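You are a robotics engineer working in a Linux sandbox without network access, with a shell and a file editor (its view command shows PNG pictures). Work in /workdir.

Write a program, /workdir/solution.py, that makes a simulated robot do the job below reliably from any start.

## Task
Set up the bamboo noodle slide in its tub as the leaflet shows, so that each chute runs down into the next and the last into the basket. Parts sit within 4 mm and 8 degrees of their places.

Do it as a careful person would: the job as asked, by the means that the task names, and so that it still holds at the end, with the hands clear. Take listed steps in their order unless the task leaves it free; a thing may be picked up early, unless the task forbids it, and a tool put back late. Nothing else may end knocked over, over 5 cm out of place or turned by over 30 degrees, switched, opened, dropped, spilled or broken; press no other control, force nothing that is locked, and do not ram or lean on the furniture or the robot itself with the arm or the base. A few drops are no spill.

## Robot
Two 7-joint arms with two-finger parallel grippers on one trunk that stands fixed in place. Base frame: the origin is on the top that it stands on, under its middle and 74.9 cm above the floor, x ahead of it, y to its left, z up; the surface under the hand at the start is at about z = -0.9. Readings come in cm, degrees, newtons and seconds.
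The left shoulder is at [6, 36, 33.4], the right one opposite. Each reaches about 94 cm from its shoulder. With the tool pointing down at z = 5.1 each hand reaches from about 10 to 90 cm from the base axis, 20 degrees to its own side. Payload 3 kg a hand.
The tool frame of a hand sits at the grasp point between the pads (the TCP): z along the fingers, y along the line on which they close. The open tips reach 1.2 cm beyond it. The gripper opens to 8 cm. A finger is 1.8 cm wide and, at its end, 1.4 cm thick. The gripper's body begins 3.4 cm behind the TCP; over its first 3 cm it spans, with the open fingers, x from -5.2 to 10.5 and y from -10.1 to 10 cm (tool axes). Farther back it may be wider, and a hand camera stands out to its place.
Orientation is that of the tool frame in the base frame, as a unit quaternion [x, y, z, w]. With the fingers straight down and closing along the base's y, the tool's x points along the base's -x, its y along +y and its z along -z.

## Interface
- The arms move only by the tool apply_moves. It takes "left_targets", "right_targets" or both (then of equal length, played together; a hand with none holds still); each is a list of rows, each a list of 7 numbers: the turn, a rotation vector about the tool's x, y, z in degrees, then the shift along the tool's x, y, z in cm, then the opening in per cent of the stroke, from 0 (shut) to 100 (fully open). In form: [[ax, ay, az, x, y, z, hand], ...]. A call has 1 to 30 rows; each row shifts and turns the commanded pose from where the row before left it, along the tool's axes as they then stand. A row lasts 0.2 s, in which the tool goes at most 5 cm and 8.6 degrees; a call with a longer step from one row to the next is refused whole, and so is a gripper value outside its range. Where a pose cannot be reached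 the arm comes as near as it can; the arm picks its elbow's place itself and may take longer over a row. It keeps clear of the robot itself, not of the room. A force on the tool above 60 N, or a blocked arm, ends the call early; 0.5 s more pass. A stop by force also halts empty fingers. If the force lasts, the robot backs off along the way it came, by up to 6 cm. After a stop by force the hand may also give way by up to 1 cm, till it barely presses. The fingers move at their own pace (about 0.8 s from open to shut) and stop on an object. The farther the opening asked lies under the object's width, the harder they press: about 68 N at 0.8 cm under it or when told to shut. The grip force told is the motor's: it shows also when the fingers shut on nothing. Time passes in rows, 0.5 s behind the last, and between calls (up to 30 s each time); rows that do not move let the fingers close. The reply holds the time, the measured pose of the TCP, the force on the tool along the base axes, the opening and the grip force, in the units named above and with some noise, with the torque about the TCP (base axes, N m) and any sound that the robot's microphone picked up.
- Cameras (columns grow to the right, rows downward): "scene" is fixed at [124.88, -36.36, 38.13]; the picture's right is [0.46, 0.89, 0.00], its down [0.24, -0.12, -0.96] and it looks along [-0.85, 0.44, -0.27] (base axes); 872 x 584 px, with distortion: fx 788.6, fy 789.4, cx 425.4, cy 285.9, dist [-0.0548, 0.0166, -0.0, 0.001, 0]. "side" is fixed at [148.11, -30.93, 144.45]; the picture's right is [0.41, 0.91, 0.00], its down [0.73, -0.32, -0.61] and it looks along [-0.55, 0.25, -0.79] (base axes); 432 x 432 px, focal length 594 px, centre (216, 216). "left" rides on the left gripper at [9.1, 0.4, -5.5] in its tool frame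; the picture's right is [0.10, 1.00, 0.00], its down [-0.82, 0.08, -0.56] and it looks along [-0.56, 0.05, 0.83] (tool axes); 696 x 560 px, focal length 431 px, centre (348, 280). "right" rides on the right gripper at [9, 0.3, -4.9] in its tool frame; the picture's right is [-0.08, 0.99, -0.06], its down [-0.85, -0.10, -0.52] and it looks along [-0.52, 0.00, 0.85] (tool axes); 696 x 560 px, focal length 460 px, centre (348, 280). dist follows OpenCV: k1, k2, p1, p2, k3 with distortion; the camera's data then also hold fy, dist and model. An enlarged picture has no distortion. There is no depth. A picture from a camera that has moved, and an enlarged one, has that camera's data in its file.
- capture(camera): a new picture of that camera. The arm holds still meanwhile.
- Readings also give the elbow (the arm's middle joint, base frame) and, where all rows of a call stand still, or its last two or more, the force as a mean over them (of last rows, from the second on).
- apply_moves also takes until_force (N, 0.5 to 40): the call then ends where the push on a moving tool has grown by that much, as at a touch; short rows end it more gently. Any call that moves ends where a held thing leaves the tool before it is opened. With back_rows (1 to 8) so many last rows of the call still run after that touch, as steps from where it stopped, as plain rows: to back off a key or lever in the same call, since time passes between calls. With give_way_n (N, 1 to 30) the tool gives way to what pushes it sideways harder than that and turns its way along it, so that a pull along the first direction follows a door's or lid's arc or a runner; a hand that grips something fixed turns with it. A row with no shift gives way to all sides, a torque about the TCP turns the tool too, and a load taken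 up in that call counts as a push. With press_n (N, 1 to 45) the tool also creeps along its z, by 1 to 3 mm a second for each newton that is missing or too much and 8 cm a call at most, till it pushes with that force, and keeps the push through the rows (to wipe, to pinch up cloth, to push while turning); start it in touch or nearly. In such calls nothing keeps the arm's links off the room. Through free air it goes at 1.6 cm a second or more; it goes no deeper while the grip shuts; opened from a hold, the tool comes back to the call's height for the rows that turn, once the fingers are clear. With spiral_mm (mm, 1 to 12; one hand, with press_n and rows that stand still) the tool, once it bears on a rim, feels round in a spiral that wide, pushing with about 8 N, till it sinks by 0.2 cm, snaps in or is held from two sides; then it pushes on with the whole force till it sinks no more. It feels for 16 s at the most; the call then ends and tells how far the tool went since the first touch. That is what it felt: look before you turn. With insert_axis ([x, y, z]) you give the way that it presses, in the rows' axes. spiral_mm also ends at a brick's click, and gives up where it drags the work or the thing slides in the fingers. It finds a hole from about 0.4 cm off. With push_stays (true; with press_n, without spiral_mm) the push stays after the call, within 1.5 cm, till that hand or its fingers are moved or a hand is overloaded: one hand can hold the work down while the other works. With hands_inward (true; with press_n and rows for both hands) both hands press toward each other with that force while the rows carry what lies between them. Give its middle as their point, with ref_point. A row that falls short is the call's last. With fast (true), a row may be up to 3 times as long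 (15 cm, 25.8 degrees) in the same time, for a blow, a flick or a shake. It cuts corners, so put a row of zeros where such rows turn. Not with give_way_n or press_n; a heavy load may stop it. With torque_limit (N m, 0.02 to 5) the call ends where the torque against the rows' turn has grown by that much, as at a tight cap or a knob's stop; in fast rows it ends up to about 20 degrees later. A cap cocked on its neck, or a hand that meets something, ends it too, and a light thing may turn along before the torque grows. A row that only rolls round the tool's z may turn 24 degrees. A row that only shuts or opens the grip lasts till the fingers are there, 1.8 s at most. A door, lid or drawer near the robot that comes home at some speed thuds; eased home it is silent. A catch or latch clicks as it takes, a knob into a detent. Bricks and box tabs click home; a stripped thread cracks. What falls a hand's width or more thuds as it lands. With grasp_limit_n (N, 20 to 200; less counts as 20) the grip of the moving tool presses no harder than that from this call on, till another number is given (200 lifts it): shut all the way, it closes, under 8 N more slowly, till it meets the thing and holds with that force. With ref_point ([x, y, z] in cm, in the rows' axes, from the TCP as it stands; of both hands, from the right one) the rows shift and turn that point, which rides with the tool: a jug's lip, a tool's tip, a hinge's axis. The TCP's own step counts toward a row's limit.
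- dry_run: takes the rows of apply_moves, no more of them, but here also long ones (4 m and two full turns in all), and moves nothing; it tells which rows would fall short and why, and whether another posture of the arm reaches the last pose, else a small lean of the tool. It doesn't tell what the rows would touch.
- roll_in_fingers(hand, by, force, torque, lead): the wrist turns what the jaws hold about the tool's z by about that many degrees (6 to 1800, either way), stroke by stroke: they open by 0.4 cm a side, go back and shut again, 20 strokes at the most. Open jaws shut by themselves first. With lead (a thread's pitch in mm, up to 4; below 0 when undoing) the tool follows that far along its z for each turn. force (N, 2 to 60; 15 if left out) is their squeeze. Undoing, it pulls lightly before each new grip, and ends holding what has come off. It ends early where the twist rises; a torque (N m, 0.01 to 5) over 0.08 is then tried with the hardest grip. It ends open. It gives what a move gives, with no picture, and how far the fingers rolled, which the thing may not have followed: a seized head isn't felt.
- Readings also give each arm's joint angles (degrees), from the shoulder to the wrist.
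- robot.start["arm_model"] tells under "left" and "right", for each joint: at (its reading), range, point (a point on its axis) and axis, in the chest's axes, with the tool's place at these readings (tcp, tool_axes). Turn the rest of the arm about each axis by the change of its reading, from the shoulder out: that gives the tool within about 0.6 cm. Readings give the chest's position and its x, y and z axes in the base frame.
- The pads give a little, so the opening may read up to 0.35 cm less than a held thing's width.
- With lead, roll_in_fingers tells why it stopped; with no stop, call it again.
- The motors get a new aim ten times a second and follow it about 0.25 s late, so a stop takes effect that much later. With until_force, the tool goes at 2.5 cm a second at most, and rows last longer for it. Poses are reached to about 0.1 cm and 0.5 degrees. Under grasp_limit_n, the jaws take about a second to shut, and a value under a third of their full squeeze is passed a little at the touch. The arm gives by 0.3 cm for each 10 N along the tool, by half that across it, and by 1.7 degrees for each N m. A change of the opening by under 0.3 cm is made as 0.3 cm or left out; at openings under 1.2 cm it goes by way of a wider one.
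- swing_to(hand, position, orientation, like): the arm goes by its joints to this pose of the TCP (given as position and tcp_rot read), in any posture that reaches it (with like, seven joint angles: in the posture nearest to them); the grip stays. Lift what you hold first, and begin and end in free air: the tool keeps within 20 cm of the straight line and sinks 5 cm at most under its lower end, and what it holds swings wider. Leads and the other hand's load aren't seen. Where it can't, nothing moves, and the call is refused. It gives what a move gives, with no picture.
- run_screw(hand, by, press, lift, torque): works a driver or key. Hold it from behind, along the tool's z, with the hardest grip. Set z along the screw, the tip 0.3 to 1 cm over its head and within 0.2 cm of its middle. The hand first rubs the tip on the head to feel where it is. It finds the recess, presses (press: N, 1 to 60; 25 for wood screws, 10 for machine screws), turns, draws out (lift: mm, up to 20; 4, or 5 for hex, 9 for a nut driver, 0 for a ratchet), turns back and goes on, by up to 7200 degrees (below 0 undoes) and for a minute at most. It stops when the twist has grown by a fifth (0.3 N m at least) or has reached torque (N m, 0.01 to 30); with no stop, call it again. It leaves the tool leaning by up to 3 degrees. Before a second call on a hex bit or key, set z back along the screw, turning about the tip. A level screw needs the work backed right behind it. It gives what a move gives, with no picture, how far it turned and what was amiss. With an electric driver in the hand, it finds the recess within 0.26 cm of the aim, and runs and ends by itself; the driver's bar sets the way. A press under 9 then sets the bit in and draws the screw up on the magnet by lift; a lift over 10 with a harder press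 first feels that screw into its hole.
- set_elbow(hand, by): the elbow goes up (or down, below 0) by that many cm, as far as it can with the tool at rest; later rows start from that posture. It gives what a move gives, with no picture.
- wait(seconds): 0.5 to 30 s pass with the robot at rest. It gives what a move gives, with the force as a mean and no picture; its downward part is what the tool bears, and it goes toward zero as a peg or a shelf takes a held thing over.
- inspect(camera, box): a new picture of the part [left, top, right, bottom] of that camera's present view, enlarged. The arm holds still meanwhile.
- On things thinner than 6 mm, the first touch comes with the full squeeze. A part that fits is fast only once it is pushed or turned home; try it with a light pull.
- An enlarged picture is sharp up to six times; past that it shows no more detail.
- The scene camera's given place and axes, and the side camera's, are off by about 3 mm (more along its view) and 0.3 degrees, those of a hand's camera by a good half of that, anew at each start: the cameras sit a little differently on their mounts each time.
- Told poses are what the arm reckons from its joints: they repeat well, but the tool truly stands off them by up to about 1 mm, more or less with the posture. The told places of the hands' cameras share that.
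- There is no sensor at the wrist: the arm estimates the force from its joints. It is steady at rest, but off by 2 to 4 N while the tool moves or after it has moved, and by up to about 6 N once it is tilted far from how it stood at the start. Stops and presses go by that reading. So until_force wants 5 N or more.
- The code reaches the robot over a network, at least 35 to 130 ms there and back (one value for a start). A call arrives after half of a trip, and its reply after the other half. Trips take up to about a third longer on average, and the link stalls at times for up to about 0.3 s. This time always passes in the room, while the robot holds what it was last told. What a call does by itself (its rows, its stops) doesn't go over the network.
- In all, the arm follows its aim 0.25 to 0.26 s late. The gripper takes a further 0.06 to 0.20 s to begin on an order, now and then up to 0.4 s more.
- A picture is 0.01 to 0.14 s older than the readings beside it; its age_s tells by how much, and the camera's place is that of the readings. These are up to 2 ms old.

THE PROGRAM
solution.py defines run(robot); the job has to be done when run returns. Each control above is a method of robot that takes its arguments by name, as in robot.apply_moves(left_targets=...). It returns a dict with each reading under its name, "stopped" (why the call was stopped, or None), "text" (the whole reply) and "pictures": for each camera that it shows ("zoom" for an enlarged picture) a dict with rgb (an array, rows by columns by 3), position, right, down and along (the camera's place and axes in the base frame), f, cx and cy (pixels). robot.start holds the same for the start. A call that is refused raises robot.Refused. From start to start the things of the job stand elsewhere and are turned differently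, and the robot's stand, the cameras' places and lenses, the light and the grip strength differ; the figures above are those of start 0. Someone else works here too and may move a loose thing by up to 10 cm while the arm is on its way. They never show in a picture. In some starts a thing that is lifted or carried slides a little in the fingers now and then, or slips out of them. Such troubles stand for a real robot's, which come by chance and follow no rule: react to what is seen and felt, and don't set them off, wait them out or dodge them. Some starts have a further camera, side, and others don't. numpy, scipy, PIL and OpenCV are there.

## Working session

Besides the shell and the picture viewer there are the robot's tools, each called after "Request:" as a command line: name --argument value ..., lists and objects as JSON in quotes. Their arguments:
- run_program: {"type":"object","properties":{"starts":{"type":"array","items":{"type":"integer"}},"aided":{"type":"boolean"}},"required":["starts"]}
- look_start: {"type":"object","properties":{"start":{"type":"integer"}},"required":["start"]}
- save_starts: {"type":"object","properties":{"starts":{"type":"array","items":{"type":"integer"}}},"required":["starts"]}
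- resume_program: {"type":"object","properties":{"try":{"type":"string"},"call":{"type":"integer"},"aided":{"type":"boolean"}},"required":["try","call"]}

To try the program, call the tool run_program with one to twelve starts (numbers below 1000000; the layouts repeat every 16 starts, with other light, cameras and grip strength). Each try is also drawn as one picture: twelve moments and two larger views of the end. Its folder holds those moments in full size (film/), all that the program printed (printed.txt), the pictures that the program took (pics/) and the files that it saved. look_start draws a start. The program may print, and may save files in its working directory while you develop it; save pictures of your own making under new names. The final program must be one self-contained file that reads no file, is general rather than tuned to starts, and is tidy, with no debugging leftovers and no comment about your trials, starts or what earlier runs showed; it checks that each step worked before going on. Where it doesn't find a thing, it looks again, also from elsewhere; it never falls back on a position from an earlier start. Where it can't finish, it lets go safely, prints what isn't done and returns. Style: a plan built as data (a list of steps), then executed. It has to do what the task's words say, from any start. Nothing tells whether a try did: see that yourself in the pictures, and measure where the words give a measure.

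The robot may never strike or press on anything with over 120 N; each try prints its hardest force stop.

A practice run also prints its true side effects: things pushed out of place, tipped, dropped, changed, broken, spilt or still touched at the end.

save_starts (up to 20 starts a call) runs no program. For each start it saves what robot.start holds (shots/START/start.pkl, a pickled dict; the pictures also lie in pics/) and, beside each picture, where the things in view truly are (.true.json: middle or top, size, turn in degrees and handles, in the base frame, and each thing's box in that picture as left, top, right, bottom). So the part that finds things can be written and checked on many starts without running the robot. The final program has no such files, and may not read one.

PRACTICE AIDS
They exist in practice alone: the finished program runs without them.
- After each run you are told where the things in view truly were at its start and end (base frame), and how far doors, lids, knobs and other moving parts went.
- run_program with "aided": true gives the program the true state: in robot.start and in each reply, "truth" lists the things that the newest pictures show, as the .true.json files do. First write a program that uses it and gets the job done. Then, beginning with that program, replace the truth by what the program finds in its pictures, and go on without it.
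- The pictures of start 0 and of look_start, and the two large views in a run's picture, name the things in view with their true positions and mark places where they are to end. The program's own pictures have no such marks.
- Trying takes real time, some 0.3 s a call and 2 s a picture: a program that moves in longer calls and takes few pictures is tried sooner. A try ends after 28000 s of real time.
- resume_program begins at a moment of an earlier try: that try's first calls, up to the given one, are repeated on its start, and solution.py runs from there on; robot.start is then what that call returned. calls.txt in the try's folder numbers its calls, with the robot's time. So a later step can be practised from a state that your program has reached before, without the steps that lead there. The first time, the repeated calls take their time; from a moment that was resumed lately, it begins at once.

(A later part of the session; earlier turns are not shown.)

View /workdir/runs/011_start40/film.png

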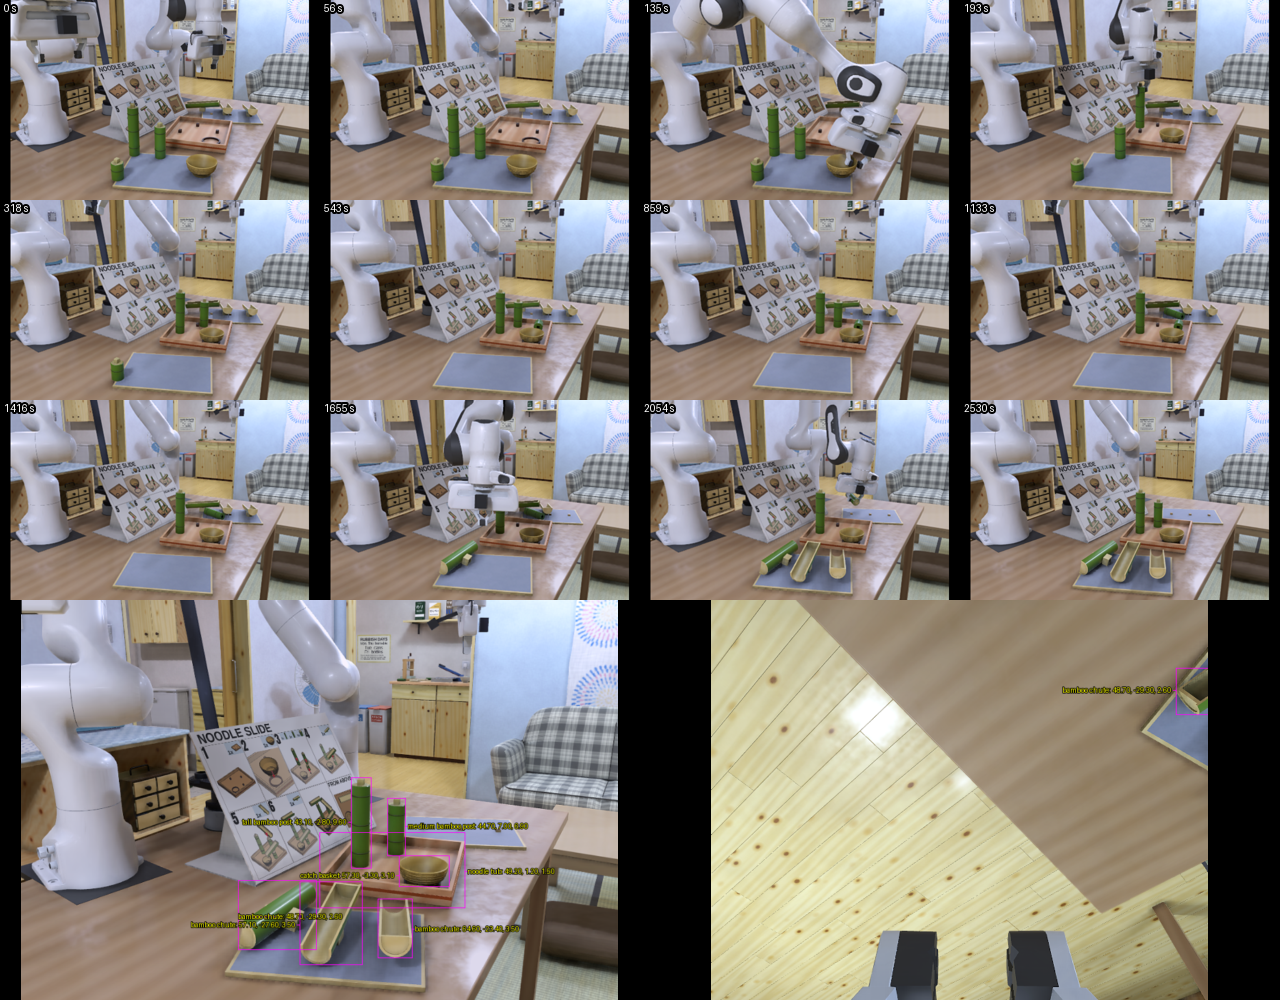

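```bash
cd /workdir && wc -l src/*.py && cat src/00_head.py src/50_motion.py
```

```text
   90 src/00_head.py
  156 src/10_mesh.py
   77 src/20_parts.py
  237 src/30_fit.py
  172 src/40_search.py
  305 src/50_motion.py
   68 src/55_grips.py
  177 src/60_scene.py
  261 src/70_task.py
 1543 total
"""Sets up the bamboo noodle slide in its tub, in the order of the leaflet.

The parts are found by fitting meshes of them to the edges in the pictures. Every move is first played through
on a model of the arm and checked for room. Lengths are in cm, angles in degrees, poses are 4 x 4 matrices.
"""
import functools
import heapq
import itertools
from collections import Counter
from dataclasses import dataclass, replace

import cv2
import numpy as np
from scipy import ndimage
from scipy.spatial import cKDTree
from scipy.spatial.transform import Rotation


class Trouble(Exception):
    """A step did not work out; the program looks again and retries."""


# ---------------------------------------------------------------- poses

UP = np.array([0.0, 0.0, 1.0])


def pose(rotation=None, position=(0, 0, 0)):
    T = np.eye(4)
    if rotation is not None:
        T[:3, :3] = rotation
    T[:3, 3] = position
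    return T


def shift(x=0.0, y=0.0, z=0.0):
    return pose(None, (x, y, z))


def spin(vector):
    """Rotation matrix of a rotation vector in radians."""
    return cv2.Rodrigues(np.asarray(vector, float))[0]


def spin_of(matrix):
    return Rotation.from_matrix(matrix[:3, :3]).as_rotvec()


def turn(axis, degrees):
    return pose(spin(np.eye(3)["xyz".index(axis)] * np.radians(degrees)))


def inverse(T):
    return pose(T[:3, :3].T, -T[:3, :3].T @ T[:3, 3])


def carry(T, points):
    return np.asarray(points, float) @ T[:3, :3].T + T[:3, 3]


def unit(v):
    return v / np.maximum(np.linalg.norm(v, axis=-1, keepdims=True), 1e-12)


def angle(a, b):
    return float(np.degrees(np.arccos(np.clip(unit(a) @ unit(b), -1, 1))))


def heading(v):
    return float(np.degrees(np.arctan2(v[1], v[0])))


def wrap(degrees, period=360.0):
    return (degrees + period / 2) % period - period / 2


def apart(A, B):
    """Distance and angle between two poses."""
    cosine = (np.trace(A[:3, :3].T @ B[:3, :3]) - 1) / 2
    return float(np.linalg.norm(A[:3, 3] - B[:3, 3])), float(np.degrees(np.arccos(np.clip(cosine, -1, 1))))


def twisted_like(T, model):
    """The pose T, turned about its own z to come as near to the model as it can."""
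    return T @ turn("z", heading(T[:3, :3].T @ model[:3, 0]))


DOWN = turn("y", 180)


# ---------------------------------------------------------------- the arm and the room it needs

# Boxes (low and high corner, tool axes): palm, its upper half, side box, camera, its back, its bracket, wrist.
HAND_BOXES = np.array([[[-2.3, -10.3, -7.0], [2.3, 10.3, -3.4]], [[-3.2, -10.6, -15.5], [3.2, 10.6, -7.0]],
                       [[-5.3, -2.0, -8.6], [-2.0, 2.0, -4.2]], [[7.2, -2.4, -9.0], [11.0, 2.4, -3.8]],
                       [[11.0, -2.4, -9.0], [12.4, 2.4, -4.8]], [[3.0, -1.0, -11.0], [9.0, 1.2, -6.5]],
                       [[-5.0, -5.0, -26.0], [5.0, 5.0, -10.0]]])
# The arm's plate, foot and column, seen from its shoulder.
STAND_BOXES = np.array([[[-16, -11, -35], [10.5, 11, -33]], [[-16, -9.5, -33], [7.5, 9.5, -19]], [[-7, -7, -19], [7, 7, -6]]])
BODY_MARGIN = 0.5
FAR = 4.0
APPROACH = shift(z=-7.0)    # where the hand stops before a grip, and to where it backs off


def hand_boxes(opening):
    """The two finger tips, the two finger roots and the hand's body."""
    gap = opening / 2
    tip = np.array([[-0.9, gap, -1.0], [0.9, gap + 1.45, 1.05]])
    root = np.array([[-1.1, gap + 0.6, -3.6], [1.1, gap + 2.65, -1.2]])
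    fingers = np.sort([box * [1, side, 1] for box in (tip, root) for side in (1, -1)], axis=1)
    return np.concatenate([fingers, HAND_BOXES])


def boxes_thing(boxes, T):
    faces = [face for low, high in boxes
             for face in block(*(high - low) * [0.5, 0.5, 1], at=shift(*(low + high)[:2] / 2, low[2]))]
    return Thing("robot", Shape(faces, 2.0), T)


def hand_room(tool, opening, points, floor=-np.inf, body_margin=BODY_MARGIN):
    """The least distance of the hand from the points and the floor."""
    boxes = hand_boxes(opening)
    middles, halves = boxes.mean(1), (boxes[:, 1] - boxes[:, 0]) / 2
    room = carry(tool, middles)[:, 2] - halves @ np.abs(tool[2, :3]) - floor
    local = carry(inverse(tool), points)
    local = local[(local[:, 2] < 1 + FAR) & (np.abs(local[:, 1]) < 10 + FAR) & (np.abs(local[:, 0] - 3.5) < 9 + FAR)]
    if len(local):
        outside = np.maximum(np.abs(local - middles[:, None]) - halves[:, None], 0)
        room = np.minimum(room, np.sqrt(np.einsum("bpk,bpk->bp", outside, outside).min(1)))
    room[4:] -= body_margin
    return min(room.min(), FAR)


class Obstacles:
    """What the hand, its load and the arm have to keep off."""

    def __init__(self, things, floor):
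        self.points, self.floor = np.concatenate([thing.cloud for thing in things]), floor
        self.tree = cKDTree(self.points)

    def hand_room(self, tool, opening):
        return hand_room(tool, opening, self.points, self.floor)

    def room(self, points, radius=0.0):
        distances = self.tree.query(points, distance_upper_bound=FAR + np.max(radius))[0]
        return min(FAR, np.min(np.minimum(distances, points[:, 2] - self.floor) - radius))


def yaw_of(tool):
    """The yaw that the tool would have if it were swung straight down."""
    lean = unit(np.cross(-UP, tool[:3, 2])) * np.radians(angle(-UP, tool[:3, 2]))
    return heading(-spin(-lean) @ tool[:3, 0])


def tool_pose(position, yaw, pitch=0.0):
    return shift(*position) @ turn("z", yaw) @ DOWN @ turn("y", pitch)


def line(start, end, step=3.0, degrees=6.0):
    """Evenly spaced poses from start (left out) to end."""
    swing, way = spin_of(end @ inverse(start)), (end - start)[:3, 3]
    count = int(np.ceil(max(*np.divide(apart(start, end), (step, degrees)), 1)))
    return [pose(spin(t * swing) @ start[:3, :3], start[:3, 3] + t * way) for t in np.arange(1, count + 1) / count]


class Arm:
    """The kinematics of one arm."""

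    def __init__(self, model, chest):
        self.zero, self.limits = np.array(model["at"]), np.array(model["range"])
        self.limits[3, 0] = 30.0    # the elbow stays bent
        self.points, self.axes = carry(chest, model["point"]), unit(np.array(model["axis"]) @ chest[:3, :3].T)
        self.tool = chest @ pose(np.array(model["tool_axes"]).T, model["tcp"])
        self.shoulder = self.points[0]

    def forward(self, joints):
        """The tool's pose, and a point on each joint's axis and that axis."""
        rotation, offset, points, axes = np.eye(3), np.zeros(3), np.empty((7, 3)), np.empty((7, 3))
        for k, change in enumerate(np.radians(joints - self.zero)):
            points[k], axes[k] = rotation @ self.points[k] + offset, rotation @ self.axes[k]
            rotation = rotation @ spin(self.axes[k] * change)
            offset = points[k] - rotation @ self.points[k]
        return pose(rotation, offset) @ self.tool, points, axes

    def solve(self, joints, goal, rounds, free=np.ones(7)):
        """Moves the free joints as little as can be to bring the tool to the goal; None if it doesn't get there."""
        for _ in range(rounds):
            tool, points, axes = self.forward(joints)
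            miss = np.r_[(goal[:3, 3] - tool[:3, 3]) / 100, cv2.Rodrigues(goal[:3, :3] @ tool[:3, :3].T)[0][:, 0]]
            if np.abs(miss).max() < 2e-3:
                return joints
            slope = np.r_[np.cross(axes, tool[:3, 3] - points).T / 100, axes.T] * free
            change = np.degrees(slope.T @ np.linalg.solve(slope @ slope.T + 1e-5 * np.eye(6), miss))
            joints = joints + change / max(1.0, np.abs(change).max() / 25)
        return None

    def posture(self, goal):
        """The joints that reach the goal with the elbow up, or None."""
        joints = np.array([self.axes[0, 2] * heading(goal[:3, 3] - self.shoulder), 15, 0, 120, 0, 45, 0])
        joints[6] = self.axes[6, 2] * wrap(yaw_of(goal) - yaw_of(self.forward(joints)[0]))
        joints = self.solve(joints, goal, 14, np.arange(7) != 2)
        if joints is not None:
            joints[6] = self.limits[6].mean() + wrap(joints[6] - self.limits[6].mean())
        return joints

    def slack(self, joints):
        """How far the joints are from their limits."""
        return -1.0 if joints is None else min((joints - self.limits[:, 0]).min(), (self.limits[:, 1] - joints).min())

    def easy_yaw(self, position):
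        """The yaw that leaves the last joint in the middle of its range."""
        return heading(np.asarray(position) - self.shoulder) + self.axes[6, 2] * self.limits[6].mean()

    def balls(self, joints):
        """Middles and radius of balls that cover the elbow, the forearm and the wrist."""
        _, points, axes = self.forward(joints)
        return np.r_[np.linspace(points[3], points[5], 6), points[2:3], points[5] + np.outer([-5, 5], axes[5])], 7.0


class Hand:
    """One arm with its gripper: makes its moves and checks that they were made."""

    def __init__(self, robot, name):
        self.robot, self.name, self.reply = robot, name, robot.start
        chest = pose(np.array(robot.start["chest axes"]).T, robot.start["chest position"])
        self.arm = Arm(robot.start["arm_model"][name], chest)
        self.side = np.sign(self.arm.shoulder[1])
        self.home = tool_pose(self.arm.shoulder + [26, 23 * self.side, 8], 30 * self.side)
        self.eye = inverse(self.tool) @ camera_pose(robot.start["pictures"][name])
        self.aim, self.opening = self.tool, 8.0
        self.load = self.grip = None    # the thing in the fingers, posed in the tool's frame, and how it is held
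        self.mishaps = []               # tool poses at which something went wrong
        self.stand = boxes_thing(STAND_BOXES, shift(*self.arm.shoulder))

    @property
    def tool(self):
        return pose(Rotation.from_quat(self.reply[self.name + "_tcp_rot"]).as_matrix(),
                    self.reply[self.name + "_position"])

    @property
    def joints(self):
        return np.array(self.reply[self.name + "_joint angles"], float)

    @property
    def width(self):
        return self.reply[self.name + "_gripper_width"]

    @property
    def holding(self):
        return self.opening == 0 and self.width > 0.1

    def body(self, fingers_only=False):
        """The hand, the forearm and the upper arm as things."""
        boxes = hand_boxes(self.width) + np.array([[-0.12], [0.12]])
        if fingers_only:
            return [boxes_thing(boxes[:5], self.tool)]
        things, points = [boxes_thing(boxes, self.tool)], self.arm.forward(self.joints)[1]
        for a, b in (points[[3, 5]], points[[0, 3]]):
            frame = pose(Rotation.align_vectors(b - a, UP)[0].as_matrix(), a)
            things.append(boxes_thing(np.array([[[-7, -7, -7], [7, 7, np.linalg.norm(b - a) + 7]]]), frame))
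        return things

    def follow(self, poses, **options):
        """Goes through the poses. Returns whether a touch (until_force) ended the move."""
        for first in range(0, len(poses), 30):
            rows = []
            for target in poses[first:first + 30]:
                step, self.aim = inverse(self.aim) @ target, target
                rows.append(np.r_[np.degrees(spin_of(step)), step[:3, 3], self.opening * 12.5].round(4).tolist())
            self.reply = self.robot.apply_moves(**{self.name + "_targets": rows}, **options)
            distance, degrees = apart(self.tool, self.aim)
            why = self.reply["stopped"]
            if why or distance > 0.8 or degrees > 3:
                self.aim = self.tool
                if why and "as much as was asked" in why:
                    return True
                raise Trouble(why or f"the {self.name} hand fell short of its aim")
        return False

    def feel_to(self, goal, step=0.5, force=8.0):
        """Goes straight to the goal, or till it touches something."""
        return self.follow(line(self.aim, goal, step, 2.0), until_force=force)

    def settle(self, goal, point):
        """Goes to the goal, and edges on till this point of the tool's frame is where it should be."""
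        self.follow(line(self.aim, goal, 0.7, 2.0) + [goal])
        for _ in range(3):
            miss = carry(goal, point) - carry(self.tool, point)
            print("      settle", miss.round(2))  # DEBUG
            if np.linalg.norm(miss) < 0.06:
                break
            self.aim = shift(*-0.6 * miss) @ self.aim
            self.follow([goal, goal])

    def set_fingers(self, opening, **options):
        self.opening = min(opening, 8.0)
        self.follow([self.aim], **options)

    def straighten(self):
        """Brings the elbow, which drifts from move to move, back up. Only for a tool in free air."""
        like = self.arm.posture(self.aim)
        if self.arm.slack(like) > 5 and np.abs(like - self.joints).max() > 15:
            try:
                self.reply = self.robot.swing_to(
                    hand=self.name, position=self.aim[:3, 3].tolist(),
                    orientation=Rotation.from_matrix(self.aim[:3, :3]).as_quat().tolist(), like=like.tolist())
            except self.robot.Refused:
                self.reply = self.robot.set_elbow(hand=self.name, by=15)
            self.aim = self.tool

    def strain(self, tool, opening, obstacles):
        """How awkward it is to come in to this pose and to back off from it; infinite if it can't be done."""
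        lean = angle(tool[:3, 2], -UP)
        if lean > 62 or (room := obstacles.hand_room(tool, opening)) < 0.15:
            return np.inf
        postures = [self.arm.posture(T) for T in (tool, tool @ APPROACH)]
        slack = min(map(self.arm.slack, postures))
        if slack < 6 or min(obstacles.room(*self.arm.balls(joints)) for joints in postures) < 0.5:
            return np.inf
        room = min(room, *(obstacles.hand_room(T, opening) for T in line(tool, tool @ APPROACH, 2.4)))
        if room < 0.15:
            return np.inf
        reach = np.linalg.norm(tool[:3, 3] - self.arm.shoulder)
        failures = sum(np.less(apart(tool, mishap), (9, 25)).all() for mishap in self.mishaps)
        return 1 / min(room, 2.5) + 20 / min(slack, 45) + (lean / 45) ** 2 + (reach / 85) ** 3 + 2 * failures ** 2

    def room(self, tool, obstacles):
        """The room that the hand and its load have at this pose."""
        room = obstacles.hand_room(tool, max(self.opening, self.width))
        return min(room, obstacles.room(carry(tool, self.load.cloud[::3]))) if self.load else room

    def can_follow(self, poses, obstacles):
        """Whether the arm gets through the poses within its limits, clear of the room and of the robot."""
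        joints = self.joints
        for tool in poses:
            joints = self.arm.solve(joints, tool, 5)
            if self.arm.slack(joints) < min(3.0, self.arm.slack(self.joints) - 0.5) or joints is None:
                return False
            if obstacles.room(*self.arm.balls(joints)) < 0:
                return False
        marks = [self.aim] + poses[::-(len(poses) // 30 + 1)][::-1]
        steps = [inverse(a) @ b for a, b in zip(marks, marks[1:])]
        rows = [np.r_[np.degrees(spin_of(step)), step[:3, 3], self.opening * 12.5].tolist() for step in steps]
        return "would fall short" not in self.robot.dry_run(**{self.name + "_targets": rows})["text"]

    def ramps(self, foot, joints, obstacles):
        """Ways up from a pose, straight or slanting: their cost, their poses, and the joints and room at the top."""
        room, slack = self.room(foot, obstacles), self.arm.slack(joints)
        snug, ramps = min(0.3, room - 0.15), [(0.0, [foot], joints, room)]
        outward = unit((foot[:3, 3] - self.arm.shoulder) * [1, 1, 0])
        for slant in (0 * UP, outward, -outward, np.cross(UP, outward), np.cross(outward, UP)):
            cost, poses, upper = 0.0, [foot], joints
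            for rise in range(2, min(38, int(56 - foot[2, 3])), 2):
                poses = poses + [shift(*rise * UP + (rise - 2) * slant) @ foot]
                upper, room = self.arm.solve(upper, poses[-1], 5), self.room(poses[-1], obstacles)
                if upper is None or self.arm.slack(upper) < min(4.0, slack) or room < snug:
                    break
                cost += 2 + 2 * slant.any() + 2 / max(room, 0.3)
                if rise in (4, 8, 14, 20, 28, 36):
                    ramps.append((cost, poses, upper, room))
        return ramps

    def route(self, goal, obstacles, beyond=()):
        """A way up, across and down to the goal, from which the poses beyond can be followed too; or None."""
        end, tries = self.arm.posture(goal), 0
        if self.arm.slack(end) < 0:
            return None
        pairs = itertools.product(self.ramps(self.aim, self.joints, obstacles), self.ramps(goal, end, obstacles))
        pairs = sorted(pairs, key=lambda pair: pair[0][0] + pair[1][0])
        for margin, ((_, up, first, room0), (_, down, last, room1)) in itertools.product((2.5, 1.0), pairs):
            sweep = np.linspace(first, last, int(np.abs(last - first).max() / 10) + 2)[1:-1]
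            if min(room0, room1) < margin or any(self.room(self.arm.forward(q)[0], obstacles) < margin for q in sweep):
                continue
            marks = [up[-1], *(self.arm.forward(q)[0] for q in sweep), down[-1]]
            across = [tool for a, b in zip(marks, marks[1:]) for tool in line(a, b)]
            if all(self.room(tool, obstacles) >= margin for tool in across):
                poses = up + up[-1:] + across + down[::-1]
                if self.can_follow(poses + list(beyond), obstacles):
                    return poses
                if (tries := tries + 1) > 9:
                    break
        return None

    def travel(self, goal, obstacles):
        poses = self.route(goal, obstacles)
        if poses is None:
            raise Trouble(f"the {self.name} hand has no free way")
        self.follow(poses)

    def view_pose(self, target, distance, yaw, pitch):
        """The tool pose from which the hand's camera looks at the target."""
        eye = tool_pose((0, 0, 0), yaw, pitch) @ self.eye
        return tool_pose(target - distance * eye[:3, 2] - eye[:3, 3], yaw, pitch)
```

```bash
cd /workdir && cat src/70_task.py
```

```text
# ---------------------------------------------------------------- moving a part

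HOVER = shift(z=2.2)
GRIP_FORCE = 45
USUAL_STRAIN = 1.5
# Where a part is offered to its peg: where the peg is seen, then round about there.
NUDGES = [pose()] * 3 + [shift(*0.18 * turn("z", 135 * k)[:3, 0]) @ turn("z", (0, 5, -5)[k % 3]) for k in range(8)]


@dataclass
class Transfer:
    part: Thing
    start: np.ndarray
    hand: Hand
    number: int     # of the grip, among those of the part
    grip: Grip


def transfers(scene, jobs, seating):
    """Yields the ways to do one of the jobs (a part, its pose, the poses it may go to), the easiest first."""
    queue, order, obstacles = [], itertools.count(), functools.cache(scene.obstacles)
    for part, start, goals in jobs:
        for (number, grip), hand in itertools.product(enumerate(grips(part.at(start))), scene.hands):
            if (grip.firm or not seating) and start[2] @ grip.T[:, 2] < -0.4:
                queue.append((grip.cost, next(order), [[start], goals], Transfer(part, start, hand, number, grip)))
    heapq.heapify(queue)
    while queue:
        cost, _, ends, way = heapq.heappop(queue)
        if not ends:
            way.cost = cost + 3  # DEBUG
            yield way
            continue
        strains = [way.hand.strain(T @ way.grip.T, way.grip.opening, obstacles(way.hand, way.part)) for T in ends[0]]
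        if min(strains, default=np.inf) < np.inf:
            heapq.heappush(queue, (cost + min(strains) - USUAL_STRAIN, next(order), ends[1:], way))


def reach_for(scene, parts, goals, seating):
    """Brings a hand in front of the part that is easiest to take to a goal. Returns hand, part and grip, or None."""
    for way in itertools.islice(transfers(scene, [(part, part.T, goals) for part in parts], seating), 25):
        hand, part = way.hand, way.part
        tool, hand.opening = part.T @ way.grip.T, way.grip.opening
        if poses := hand.route(tool @ APPROACH, scene.obstacles(hand), line(tool @ APPROACH, tool)):
            print("   reach", hand.name, part.kind, part.middle.round(1), "cost %.1f" % way.cost, "grip", way.number, way.grip.T[:3, 3].round(1), "lean %.0f" % angle(tool[:3, 2], -UP), "open %.1f" % way.grip.opening, "" if seating else "STOPOVER")  # DEBUG
            hand.follow(poses)
            views = scene.look_closely(hand, part)
            scene.check_unmoved(scene.things, views[:1] + scene.far_views(scene.tub.middle, 55))
            grip = grips(part)[way.number]
            if apart(part.T @ grip.T, tool)[0] > 0.5 and \
                    hand.strain(part.T @ grip.T, grip.opening, scene.obstacles(hand, part)) == np.inf:
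                raise Trouble(f"the {part.name} has shifted")
            return hand, part, grip
        print("   no route", hand.name, way.number, round(way.cost, 1))  # DEBUG
    return None


def pick_up(scene, hand, part, grip):
    tool = part.T @ grip.T
    hand.settle(tool @ APPROACH, (0, 0, 0))
    if hand.feel_to(tool, force=10):
        raise Trouble(f"the hand met something on its way to the {part.name}")
    views = [scene.hand_view(hand)] + scene.far_views(part.middle, 15)
    score = judge(part, views, scene.things)  # DEBUG
    if best_fit([part.at(part.T)], views, [thing for thing in scene.things if thing is not part], FINE).score < 0.3:
        debug("gone", scene, views, [part])  # DEBUG
        raise Trouble(f"the {part.name} is not between the fingers")
    hand.set_fingers(0, grasp_limit_n=GRIP_FORCE)
    print("   gripped", hand.width, round(grip.width, 2), "score %.2f" % score, "miss", (hand.tool - tool)[:3, 3].round(2))  # DEBUG
    if hand.width < 0.1 or abs(hand.width - grip.width) > 0.5:
        hand.set_fingers(grip.opening)
        raise Trouble(f"the fingers missed the {part.name}")
    hand.load, hand.grip = part.at(inverse(hand.tool) @ part.T), grip
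    scene.parts.remove(part)
    hand.follow(line(hand.aim, shift(z=3) @ hand.aim, 0.6))


def carry_to(scene, hand, goals):
    """Carries the load to just above the easiest of the goals, and returns that goal."""
    obstacles, held = scene.obstacles(hand), inverse(hand.load.T)
    strains = [hand.strain(goal @ held, hand.grip.opening, obstacles) + apart(goal @ held, hand.aim)[1] / 200
               for goal in goals]
    for k in np.argsort(strains)[:10]:
        tool = goals[k] @ held
        if strains[k] < np.inf and (poses := hand.route(HOVER @ tool, obstacles, [tool] + line(tool, tool @ APPROACH))):
            print("   carry strain %.1f" % strains[k], "rows", len(poses), "top %.0f" % max(T[2, 3] for T in poses))  # DEBUG
            hand.follow(poses + poses[-1:])
            return goals[k]
    raise Trouble(f"there is no free way for the {hand.load.name}")


def measure_load(scene, hand):
    """Sees how the load sits in the fingers, in which it may have slid or swung. Returns it as it is in the room."""
    if not hand.holding:
        raise Trouble(f"the {hand.load.name} has slipped out")
    part = hand.load.at(hand.tool @ hand.load.T)
    slips = [shift(z=1), turn("y", 9), turn("y", -9)]
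    scene.look_closely(hand, part, [hand.tool @ slip @ hand.load.T for slip in slips])
    D = inverse(hand.tool) @ part.T @ inverse(hand.load.T)  # DEBUG
    print("      in hand moved", D[:3, 3].round(2), np.degrees(spin_of(D)).round(1))  # DEBUG
    hand.load.T = inverse(hand.tool) @ part.T
    return part


def lower(hand, tool):
    """Lowers the load by feel. If it sticks when it is already over its peg, it gets a firmer push."""
    hand.settle(HOVER @ tool, hand.load.T[:3, 3])
    if hand.feel_to(shift(z=-0.15) @ tool, 0.25, 6) and 0.25 < (hand.tool - tool)[2, 3] < 0.95:
        print("   sticks at", (hand.tool - tool)[2, 3])  # DEBUG
        hand.feel_to(shift(z=(tool - hand.aim)[2, 3] - 0.5) @ hand.aim, 0.2, 16)


def set_down(scene, hand, places):
    """Lowers the load into one of the places (tub's frame), lets go once it is seen to sit there, and looks again."""
    place = inverse(scene.tub.T) @ carry_to(scene, hand, scene.tub.T @ places)
    for nudge in NUDGES:
        part, goal = measure_load(scene, hand), scene.tub.T @ place
        print("   at", (part.T - goal)[:3, 3].round(2), "deg %.1f" % apart(part.T, goal)[1])  # DEBUG
        if misfit(part, [goal]) < 0.9:
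            break
        if part.T[2, 3] < goal[2, 3] + 1.7:
            hand.follow(line(hand.aim, shift(z=(HOVER @ goal - part.T)[2, 3]) @ hand.aim, 0.6))
        if np.greater(apart(HOVER @ goal @ inverse(hand.load.T), hand.aim), (1.2, 8.0)).any():
            place = inverse(scene.tub.T) @ carry_to(scene, hand, scene.tub.T @ places)
        else:
            lower(hand, goal @ nudge @ inverse(hand.load.T))
            print("   touched", (hand.tool @ hand.load.T - goal)[:3, 3].round(2), hand.reply[hand.name + "_ft_force"])  # DEBUG
    else:
        raise Trouble(f"the {part.name} doesn't go down into its place")
    part = let_go(scene, hand)
    scene.look_closely(hand, part, [righted(part).T])
    print("   left at", (part.T - scene.tub.T @ place)[:3, 3].round(2), "deg %.1f" % apart(part.T, goal)[1])  # DEBUG


def let_go(scene, hand):
    scene.parts.append(hand.load.at(hand.tool @ hand.load.T))
    hand.load = None
    hand.set_fingers(hand.grip.opening)
    hand.follow(line(hand.aim, hand.aim @ APPROACH, 1.0))
    return scene.parts[-1]


def free_poses(scene, part, attitudes):
    """Poses in which the part can rest on a board, well away from its pegs and from the other things."""
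    top = scene.tub.T[2, 3] + BOARD
    points = np.concatenate([thing.cloud for thing in scene.things + scene.boards if thing is not part])
    taken, spots = cKDTree(points[points[:, 2] > top + 0.3, :2]), []
    for board in scene.boards:
        inner = board.shape.corners.max(0) - 4.5
        grid = board.outward([inner * [i, j, 0] for i, j in itertools.product((-1, 0, 1), repeat=2)])[:, :2]
        spots += list(grid[np.argsort(-np.minimum(taken.query(grid)[0], 14) + grid[:, 0] / 10)[:2]])
    laid = [resting(part.at(turn("z", yaw) @ attitude), *spot, top)
            for spot, attitude, yaw in itertools.product(spots, attitudes, range(0, 360, 30))]
    return [thing.T for thing in laid if taken.query(thing.cloud[::5, :2])[0].min() > 2]


def stopovers(scene, part):
    """Yields lists of poses to set a part down in for a new grip: upright, else lying so that it can be stood up."""
    yield free_poses(scene, part, [righted(part, min(part.tilt, SELF_RIGHTING.get(part.kind, 0))).T])
    jobs = [(part, T, [righted(part.at(T), SELF_RIGHTING.get(part.kind, 0)).T])
            for T in free_poses(scene, part, ON_ITS_SIDE[part.kind])]
    yield list({id(way.start): way.start for way in itertools.islice(transfers(scene, jobs, False), 24)}.values())
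    yield free_poses(scene, part, HALF_TURNED.get(part.kind, []))


def work_on(scene, step):
    """Seats the step's part. If no grip allows that, it moves the part, or else a neighbour, so that one does."""
    loose = [part for part in scene.parts if part not in scene.slide]
    parts = [part for part in loose if part.kind == step.kind]
    parts = [part for part in parts if scene.in_tub(part)] or parts
    if not parts:
        raise Trouble("its part is not to be seen")
    neighbours = [other for other in loose if other not in parts
                  and (scene.in_tub(other) or np.linalg.norm(other.middle - parts[0].middle) < 18)]
    options = itertools.chain([(parts, step.seats(scene, parts[0]), True)],
                              (([part], poses, False) for part in parts + neighbours for poses in stopovers(scene, part)))
    for some, goals, seating in options:
        places = [inverse(scene.tub.T) @ goal for goal in goals]
        if goals and (found := reach_for(scene, some, goals, seating)):
            pick_up(scene, *found)
            set_down(scene, found[0], places)
            scene.park(found[0])
            return
    raise Trouble(f"no hand can get at the {parts[0].name}")


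def withdraw(scene, hand):
    """Gets a hand clear after a mishap. What it still holds is first set down on a board."""
    hand.mishaps.append(hand.aim)
    if hand.load and hand.holding:
        hand.feel_to(shift(z=3) @ hand.aim)
        try:
            carry_to(scene, hand, free_poses(scene, hand.load, [pose(), *ON_ITS_SIDE[hand.load.kind]]))
        except Trouble as trouble:
            print(f"The {hand.load.name} is let down where it is: {trouble}.")
        if hand.holding:
            height = hand.load.at(hand.tool @ hand.load.T).corners[:, 2].min() - scene.tub.T[2, 3]
            hand.feel_to(shift(z=-height) @ hand.aim, force=6)
            let_go(scene, hand)
    hand.load = None
    if hand.room(hand.aim, scene.obstacles(hand)) < 2:
        hand.feel_to(hand.aim @ APPROACH, force=15)
    scene.park(hand)


# ---------------------------------------------------------------- the plan

@dataclass(frozen=True)
class Step:
    words: str
    kind: str           # the part
    place: tuple        # x and y in the tub
    turns: int          # in how many ways round the part may sit
    yaw: float = 0.0    # which way it points in the tub
    post: str = ""      # the post that it sits on

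    def seats(self, scene, part):
        """The poses in which the part is in its place."""
        tub = scene.tub
        places = [tub.outward((*self.place, TUB_FLOOR))]
        if self.post:
            places = [post.outward(UP * SHOULDER[self.post]) for post in scene.slide if post.kind == self.post]
        yaw = heading((part if self.kind == "basket" else tub).T[:3, 0]) + self.yaw
        return [shift(*place) @ turn("z", yaw + 360 * k / self.turns) for place in places for k in range(self.turns)]


PLAN = [Step("basket into the ring", "basket", RING, 18),
        Step("tall post onto its peg", "tall", PEGS["tall"], 4),
        Step("medium post onto its peg", "medium", PEGS["medium"], 4),
        Step("short post onto its peg", "short", PEGS["short"], 4),
        Step("chute onto the short post, running into the basket", "chute", PEGS["short"], 1, 180, "short"),
        Step("chute onto the medium post, running into the low chute", "chute", PEGS["medium"], 1, -90, "medium"),
        Step("chute onto the tall post, running into the middle chute", "chute", PEGS["tall"], 1, 0, "tall")]
SPARE_ROUNDS = 16


def run(robot):
    scene, known = Scene(robot), False
    for _ in range(len(PLAN) + SPARE_ROUNDS):
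        try:
            if not known:
                for hand in scene.hands if scene.tub else ():
                    withdraw(scene, hand)
                scene.survey(PLAN)
            step = next((step for step in PLAN if step not in scene.seated), None)
            if step is None:
                scene.check_unmoved(scene.slide, scene.far_views(scene.tub.middle + 8 * UP, 24))
                print("The slide is set up.")
                return
            print(f"Next: {step.words}.")
            work_on(scene, step)
            scene.take_stock(PLAN)
            known = True
        except (Trouble, robot.Refused) as trouble:
            print(f"Looking again: {trouble}.")
            known = False
    for hand in scene.hands:
        try:
            withdraw(scene, hand)
        except (Trouble, robot.Refused) as trouble:
            print(f"The {hand.name} hand can't get clear: {trouble}.")
    print("Not done:", "; ".join(step.words for step in PLAN if step not in scene.seated) or "the last check")
```

```bash
cd /workdir && cat src/60_scene.py src/55_grips.py
```

```text
# ---------------------------------------------------------------- what the robot knows of the table

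# Where the left hand's camera looks (x, y), and the tool's yaw and pitch for it; the right hand mirrors this.
OVERVIEW = [(50, -5, -45, 12), (48, 3, 45, 28), (48, 12, 125, 10), (52, 34, 120, 14), (44, 40, 45, 30), (46, 36, -45, 14)]
OUTSKIRTS = [(26, 52, -45, 5), (32, 56, 45, 15), (64, 52, 45, 25), (68, 30, -45, 15), (68, 5, 45, 25), (32, 22, 125, 5)]


class Scene:
    def __init__(self, robot):
        self.robot = robot
        self.hands = [Hand(robot, name) for name in ("left", "right")]
        self.cameras = {name: Camera(name) for name in ("left", "right", "scene")}
        self.tub = self.leaflet = self.scene_mount = None
        self.parts = []     # all but the one in a hand
        self.seated = {}    # the part that sits in the place of each step that is done
        self.boards = []
        self.alarms = []    # where things stood that seemed to have moved

    @property
    def things(self):
        return [thing for thing in (self.tub, self.leaflet, *self.parts) if thing]

    @property
    def slide(self):
        return [self.tub, *self.seated.values()]

    def obstacles(self, hand, without=None):
        other, = (each for each in self.hands if each is not hand)
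        things = [*self.things, *self.boards, hand.stand, other.stand, *other.body()]
        return Obstacles([thing for thing in things if thing is not without], self.tub.T[2, 3] if self.tub else 0.0)

    def park(self, hand):
        if apart(hand.aim, hand.home)[0] > 1:
            hand.travel(hand.home, self.obstacles(hand))
            hand.straighten()

    def view(self, name, reply):
        blinds = [thing for hand in self.hands for thing in hand.body(hand.name == name)]
        return View(reply["pictures"].get("zoom") or reply["pictures"][name], self.cameras[name], blinds)

    def hand_view(self, hand):
        return self.view(hand.name, self.robot.capture(camera=hand.name))

    def far_views(self, middle, radius):
        """The scene camera's enlarged picture of a ball, if it shows some of it."""
        whole = View(self.robot.start["pictures"]["scene"], self.cameras["scene"])
        pixel, depth = whole.project(middle)
        box = np.clip(pixel + np.outer([-1, 1], [1, 0.8]) * radius * whole.f / depth, 0, whole.extent).astype(int)
        if np.min(box[1] - box[0]) < 40:
            return []
        return [self.view("scene", self.robot.inspect(camera="scene", box=box.ravel().tolist()))]

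    def look_around(self, places):
        views = []
        for hand in self.hands:
            obstacles, hand.opening = self.obstacles(hand), 2.0
            for x, y, yaw, pitch in places:
                target = np.array([x, y * hand.side + 4, 2.0])
                tool = hand.view_pose(target, 52, hand.arm.easy_yaw(target) + yaw * hand.side, pitch)
                if poses := hand.route(tool, obstacles):
                    hand.follow(poses)
                    views.append(self.hand_view(hand))
            self.park(hand)
        return views

    def find_fixtures(self, close, far):
        """Finds the tub and the leaflet. The first time, the one calibrates the cameras and the other their colours."""
        tub, views = find_tub(close, self.tub, self.parts), close + far
        if not self.tub:
            fit([tub], views, (), COARSE + FINE, level=True, cameras=list(self.cameras.values()), resize=True)
        leaflet = find_leaflet(views, self.leaflet, tub, self.parts)
        if judge(tub, close, self.parts) < SURE or leaflet.score < LIKELY:
            return False
        if not self.tub:
            balance_white(leaflet, views)
            self.tub, self.scene_mount = tub, self.cameras["scene"].mount
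        self.move_slide(tub.T)
        self.leaflet = leaflet
        return True

    def move_slide(self, T):
        change = T @ inverse(self.tub.T)
        for thing in self.slide:
            thing.T = change @ thing.T

    def in_tub(self, part):
        return np.all(np.abs(self.tub.inward(part.middle)[:2]) < TUB)

    def standing_stages(self, views):
        """The chutes that still sit where they were put, each with the post that it hides."""
        chutes = {step.post: part for step, part in self.seated.items() if step.post}
        stages = []
        for post in self.seated.values():
            if chute := chutes.get(post.kind):
                before = chute.T
                if refit(chute, views, self.things) > LIKELY and apart(chute.T, before)[0] < 0.5:
                    stages += [post, chute]
        return stages

    def survey(self, plan):
        """Finds everything afresh with both hands' cameras, looking farther out if something is missing."""
        for hand in self.hands:
            self.park(hand)
        close = []
        for places in (OVERVIEW, OUTSKIRTS):
            close += self.look_around(places)
            far = self.far_views(np.array([45, 4, 8]), 62)
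            if found := self.find_fixtures(close, far):
                known = self.standing_stages(close + far)
                self.parts = find_parts(close, far, self.tub, self.leaflet, known, self.parts)
                if len(self.boards) < 2:
                    self.boards = find_boards(close, self.tub.T[2, 3], self.parts)
                self.take_stock(plan)
                debug("survey", self, close + far, self.things)  # DEBUG
                if len(self.parts) == KIT.total():
                    return
        if not found:
            raise Trouble("the tub and the leaflet are not to be seen")

    def take_stock(self, plan):
        """Works out which steps are done. A part that was seated before gets the whole tolerance."""
        before, self.seated = self.seated, {}
        for step in plan:
            for part in self.parts:
                if part.kind == step.kind and misfit(part, step.seats(self, part)) < (1.0 if step in before else 0.8):
                    self.seated[step] = part

    def check_unmoved(self, things, views, blinds=()):
        """Raises Trouble if a thing is in plain view but not in its place, unless it was found there again before."""
        for thing in things:
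            others = [other for other in (*self.things, *blinds) if other is not thing]
            clear = [trace.view for trace in traces(thing, views, others) if trace.share > 0.45]
            if clear and all(np.linalg.norm(thing.middle - place) > 0.6 for place in self.alarms):
                found = best_fit(copies([thing]), clear, others, (0.4,) + FINE)
                print(f"      unmoved {thing.kind} {found.score:.2f}", end="\n" if thing is things[-1] else "")  # DEBUG
                if found.score < 0.33:
                    debug("moved", self, views, [found])  # DEBUG
                    self.alarms.append(thing.middle)
                    raise Trouble(f"the {thing.name} is no longer where it was")

    def measure_slide(self, views, part):
        """Finds the tub again, which shifts easily, and trims the scene camera to agree with the hand's."""
        camera, others = self.cameras["scene"], [part, self.leaflet, *self.parts]
        camera.mount = self.scene_mount
        stay, *aside = jogged(self.tub)
        fit([stay], views, others, (0.4,) + FINE, level=True)
        best = best_fit(aside, views, others, COARSE + FINE[2:], level=True)
        if best.score > judge(stay, views, others) + 0.04:
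            print("      tub jumps", (best.T - self.tub.T)[:3, 3], best.score, stay.score)  # DEBUG
            self.move_slide(best.T)
        fit(self.slide, views, others, (0.4,) + FINE, level=True, cameras=[camera])
        self.check_unmoved([self.tub], views, [part])

    def look_closely(self, hand, part, guesses=()):
        """Measures a part from the hand and from afar. In the tub, the slide is measured in the same pictures."""
        views = [self.hand_view(hand)]
        if self.in_tub(part):
            views += self.far_views((part.middle + self.tub.middle) / 2 + UP, 22)
            self.measure_slide(views, part)
        else:
            views += self.far_views(part.middle, 19)
        score = refit(part, views, self.things, guesses, tenon_shows=not hand.load)
        debug("close", self, views, [part] + [t for t in self.slide if t is not part])  # DEBUG
        if score < LIKELY:
            raise Trouble(f"the {part.name} is not where it should be")
        return views


def misfit(part, seats):
    """How far the part is from the nearest of the seats, as a share of the 4 mm and 8 degrees allowed.

    The turn of a round part doesn't count: a post that is down on its square peg can't be turned wrongly.
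    """
    seats = [seat if part.kind == "chute" else twisted_like(seat, part.T) for seat in seats]
    return min((np.max(np.divide(apart(part.T, seat), (0.4, 8.0))) for seat in seats), default=np.inf)


# ---------------------------------------------------------------- ways to hold the parts

@dataclass
class Grip:
    T: np.ndarray       # the tool's pose in the part's frame
    width: float
    opening: float
    cost: float
    firm: bool = True   # good for seating the part, not only for moving it


def post_grips(height, size):
    width, top = 3.6 * size, height * size - 1.55
    for yaw, spare in itertools.product(range(0, 360, 15), (2.4, 1.0)):
        for pitch in (0, 20, -20, 35, -35, 45, -45, 55, -55):
            yield Grip(tool_pose(UP * top, yaw, pitch) @ shift(z=-0.35), width, width + spare, abs(pitch) / 20 + 1.5 / spare)
        if abs(wrap(yaw, 180)) < 20:    # for a post that lies
            for z, pitch in itertools.product(np.arange(top, 1, -2), (70, -70, 90, -90, 110, -110, 130, -130)):
                cost = abs(z - height / 2) / 3 + 1.5 / spare
                yield Grip(tool_pose(UP * z, yaw, pitch) @ shift(z=-0.2), width, width + spare, cost, False)


def basket_grips(size):
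    for yaw in range(0, 360, 20):
        rim = turn("z", yaw) @ shift(0, 4.15 * size, 3.3 * size) @ turn("x", -20)
        for flip in (0, 180):    # by the rim, or by the foot
            yield Grip(rim @ turn("z", flip) @ DOWN, 0.4, 2.2, 0.0)
            yield Grip(turn("x", 180) @ tool_pose((0, 0, 0), yaw, 28) @ turn("z", flip), 6 * size, 8.0, 3.0, False)


def chute_grips(size):
    pipe = pose(PIPE[:3, :3], PIPE[:3, 3] * size)
    places, pitches = (2, 1, 0, -1, -2, 3.5, -3.5, 5, -5, 6.5, -6.5), (0, 15, -15, 30, -30, 42, -42)
    for flip, along, pitch in itertools.product((0, 180), places, pitches):
        cost, firm = abs(along - 2) / 5 + max(abs(along) - 2, 0) / 2 + abs(pitch) / 20, abs(along) < 6
        over = turn("z", flip) @ DOWN @ shift(x=along)
        for roll, spare in itertools.product((0, 180), (2.0, 0.9)):    # across the trough
            yield Grip(pipe @ turn("x", roll) @ over @ shift(z=0.1) @ turn("y", pitch),
                       4.4 * size, 4.4 * size + spare, cost + 1.5 / spare, firm)
        for side in (1, -1):                                            # by one side wall
            yield Grip(pipe @ over @ shift(0, 1.97 * size * side, -0.1) @ turn("x", 9 * side) @ turn("y", pitch),
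                       0.5, 1.4, cost + 4, firm)
    for flip in (90, -90):
        for roll in (0, 20, -20, 28, -28, 34, -34):                     # by the end wall
            T = pipe @ shift(-8.1 * size, 0, 0.15) @ turn("x", roll) @ turn("z", flip) @ DOWN
            yield Grip(T, 0.4, 2.0, 5, False)
        for roll in range(90, 271, 10):                                 # by the socket
            T = shift(z=0.25 * size) @ turn("x", roll) @ shift(z=0.75 * np.sin(np.radians(roll)) ** 2) \
                @ turn("z", flip) @ DOWN
            yield Grip(T, 2.8 * size, 2.8 * size + 1.4, 3, False)


@functools.cache
def kit_grips(kind, size):
    """The grips in which the hand keeps off the rest of the part."""
    maker = {"basket": basket_grips, "chute": chute_grips}.get(kind) or functools.partial(post_grips, SHOULDER[kind])
    cloud = Thing(kind, SHAPES[kind], pose(), size).cloud
    return [grip for grip in maker(size) if hand_room(grip.T, grip.opening, cloud, body_margin=0.1) > 0.1]


def grips(part):
    """All grips for a part. Those of a round part are laid out by the room's axes, whatever its own turn."""
    if part.kind == "chute":
        return kit_grips(part.kind, part.size)
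    first = turn("z", heading(part.T[2 if 20 < part.tilt < 160 else 0]))
    return [replace(grip, T=first @ grip.T) for grip in kit_grips(part.kind, part.size)]
```

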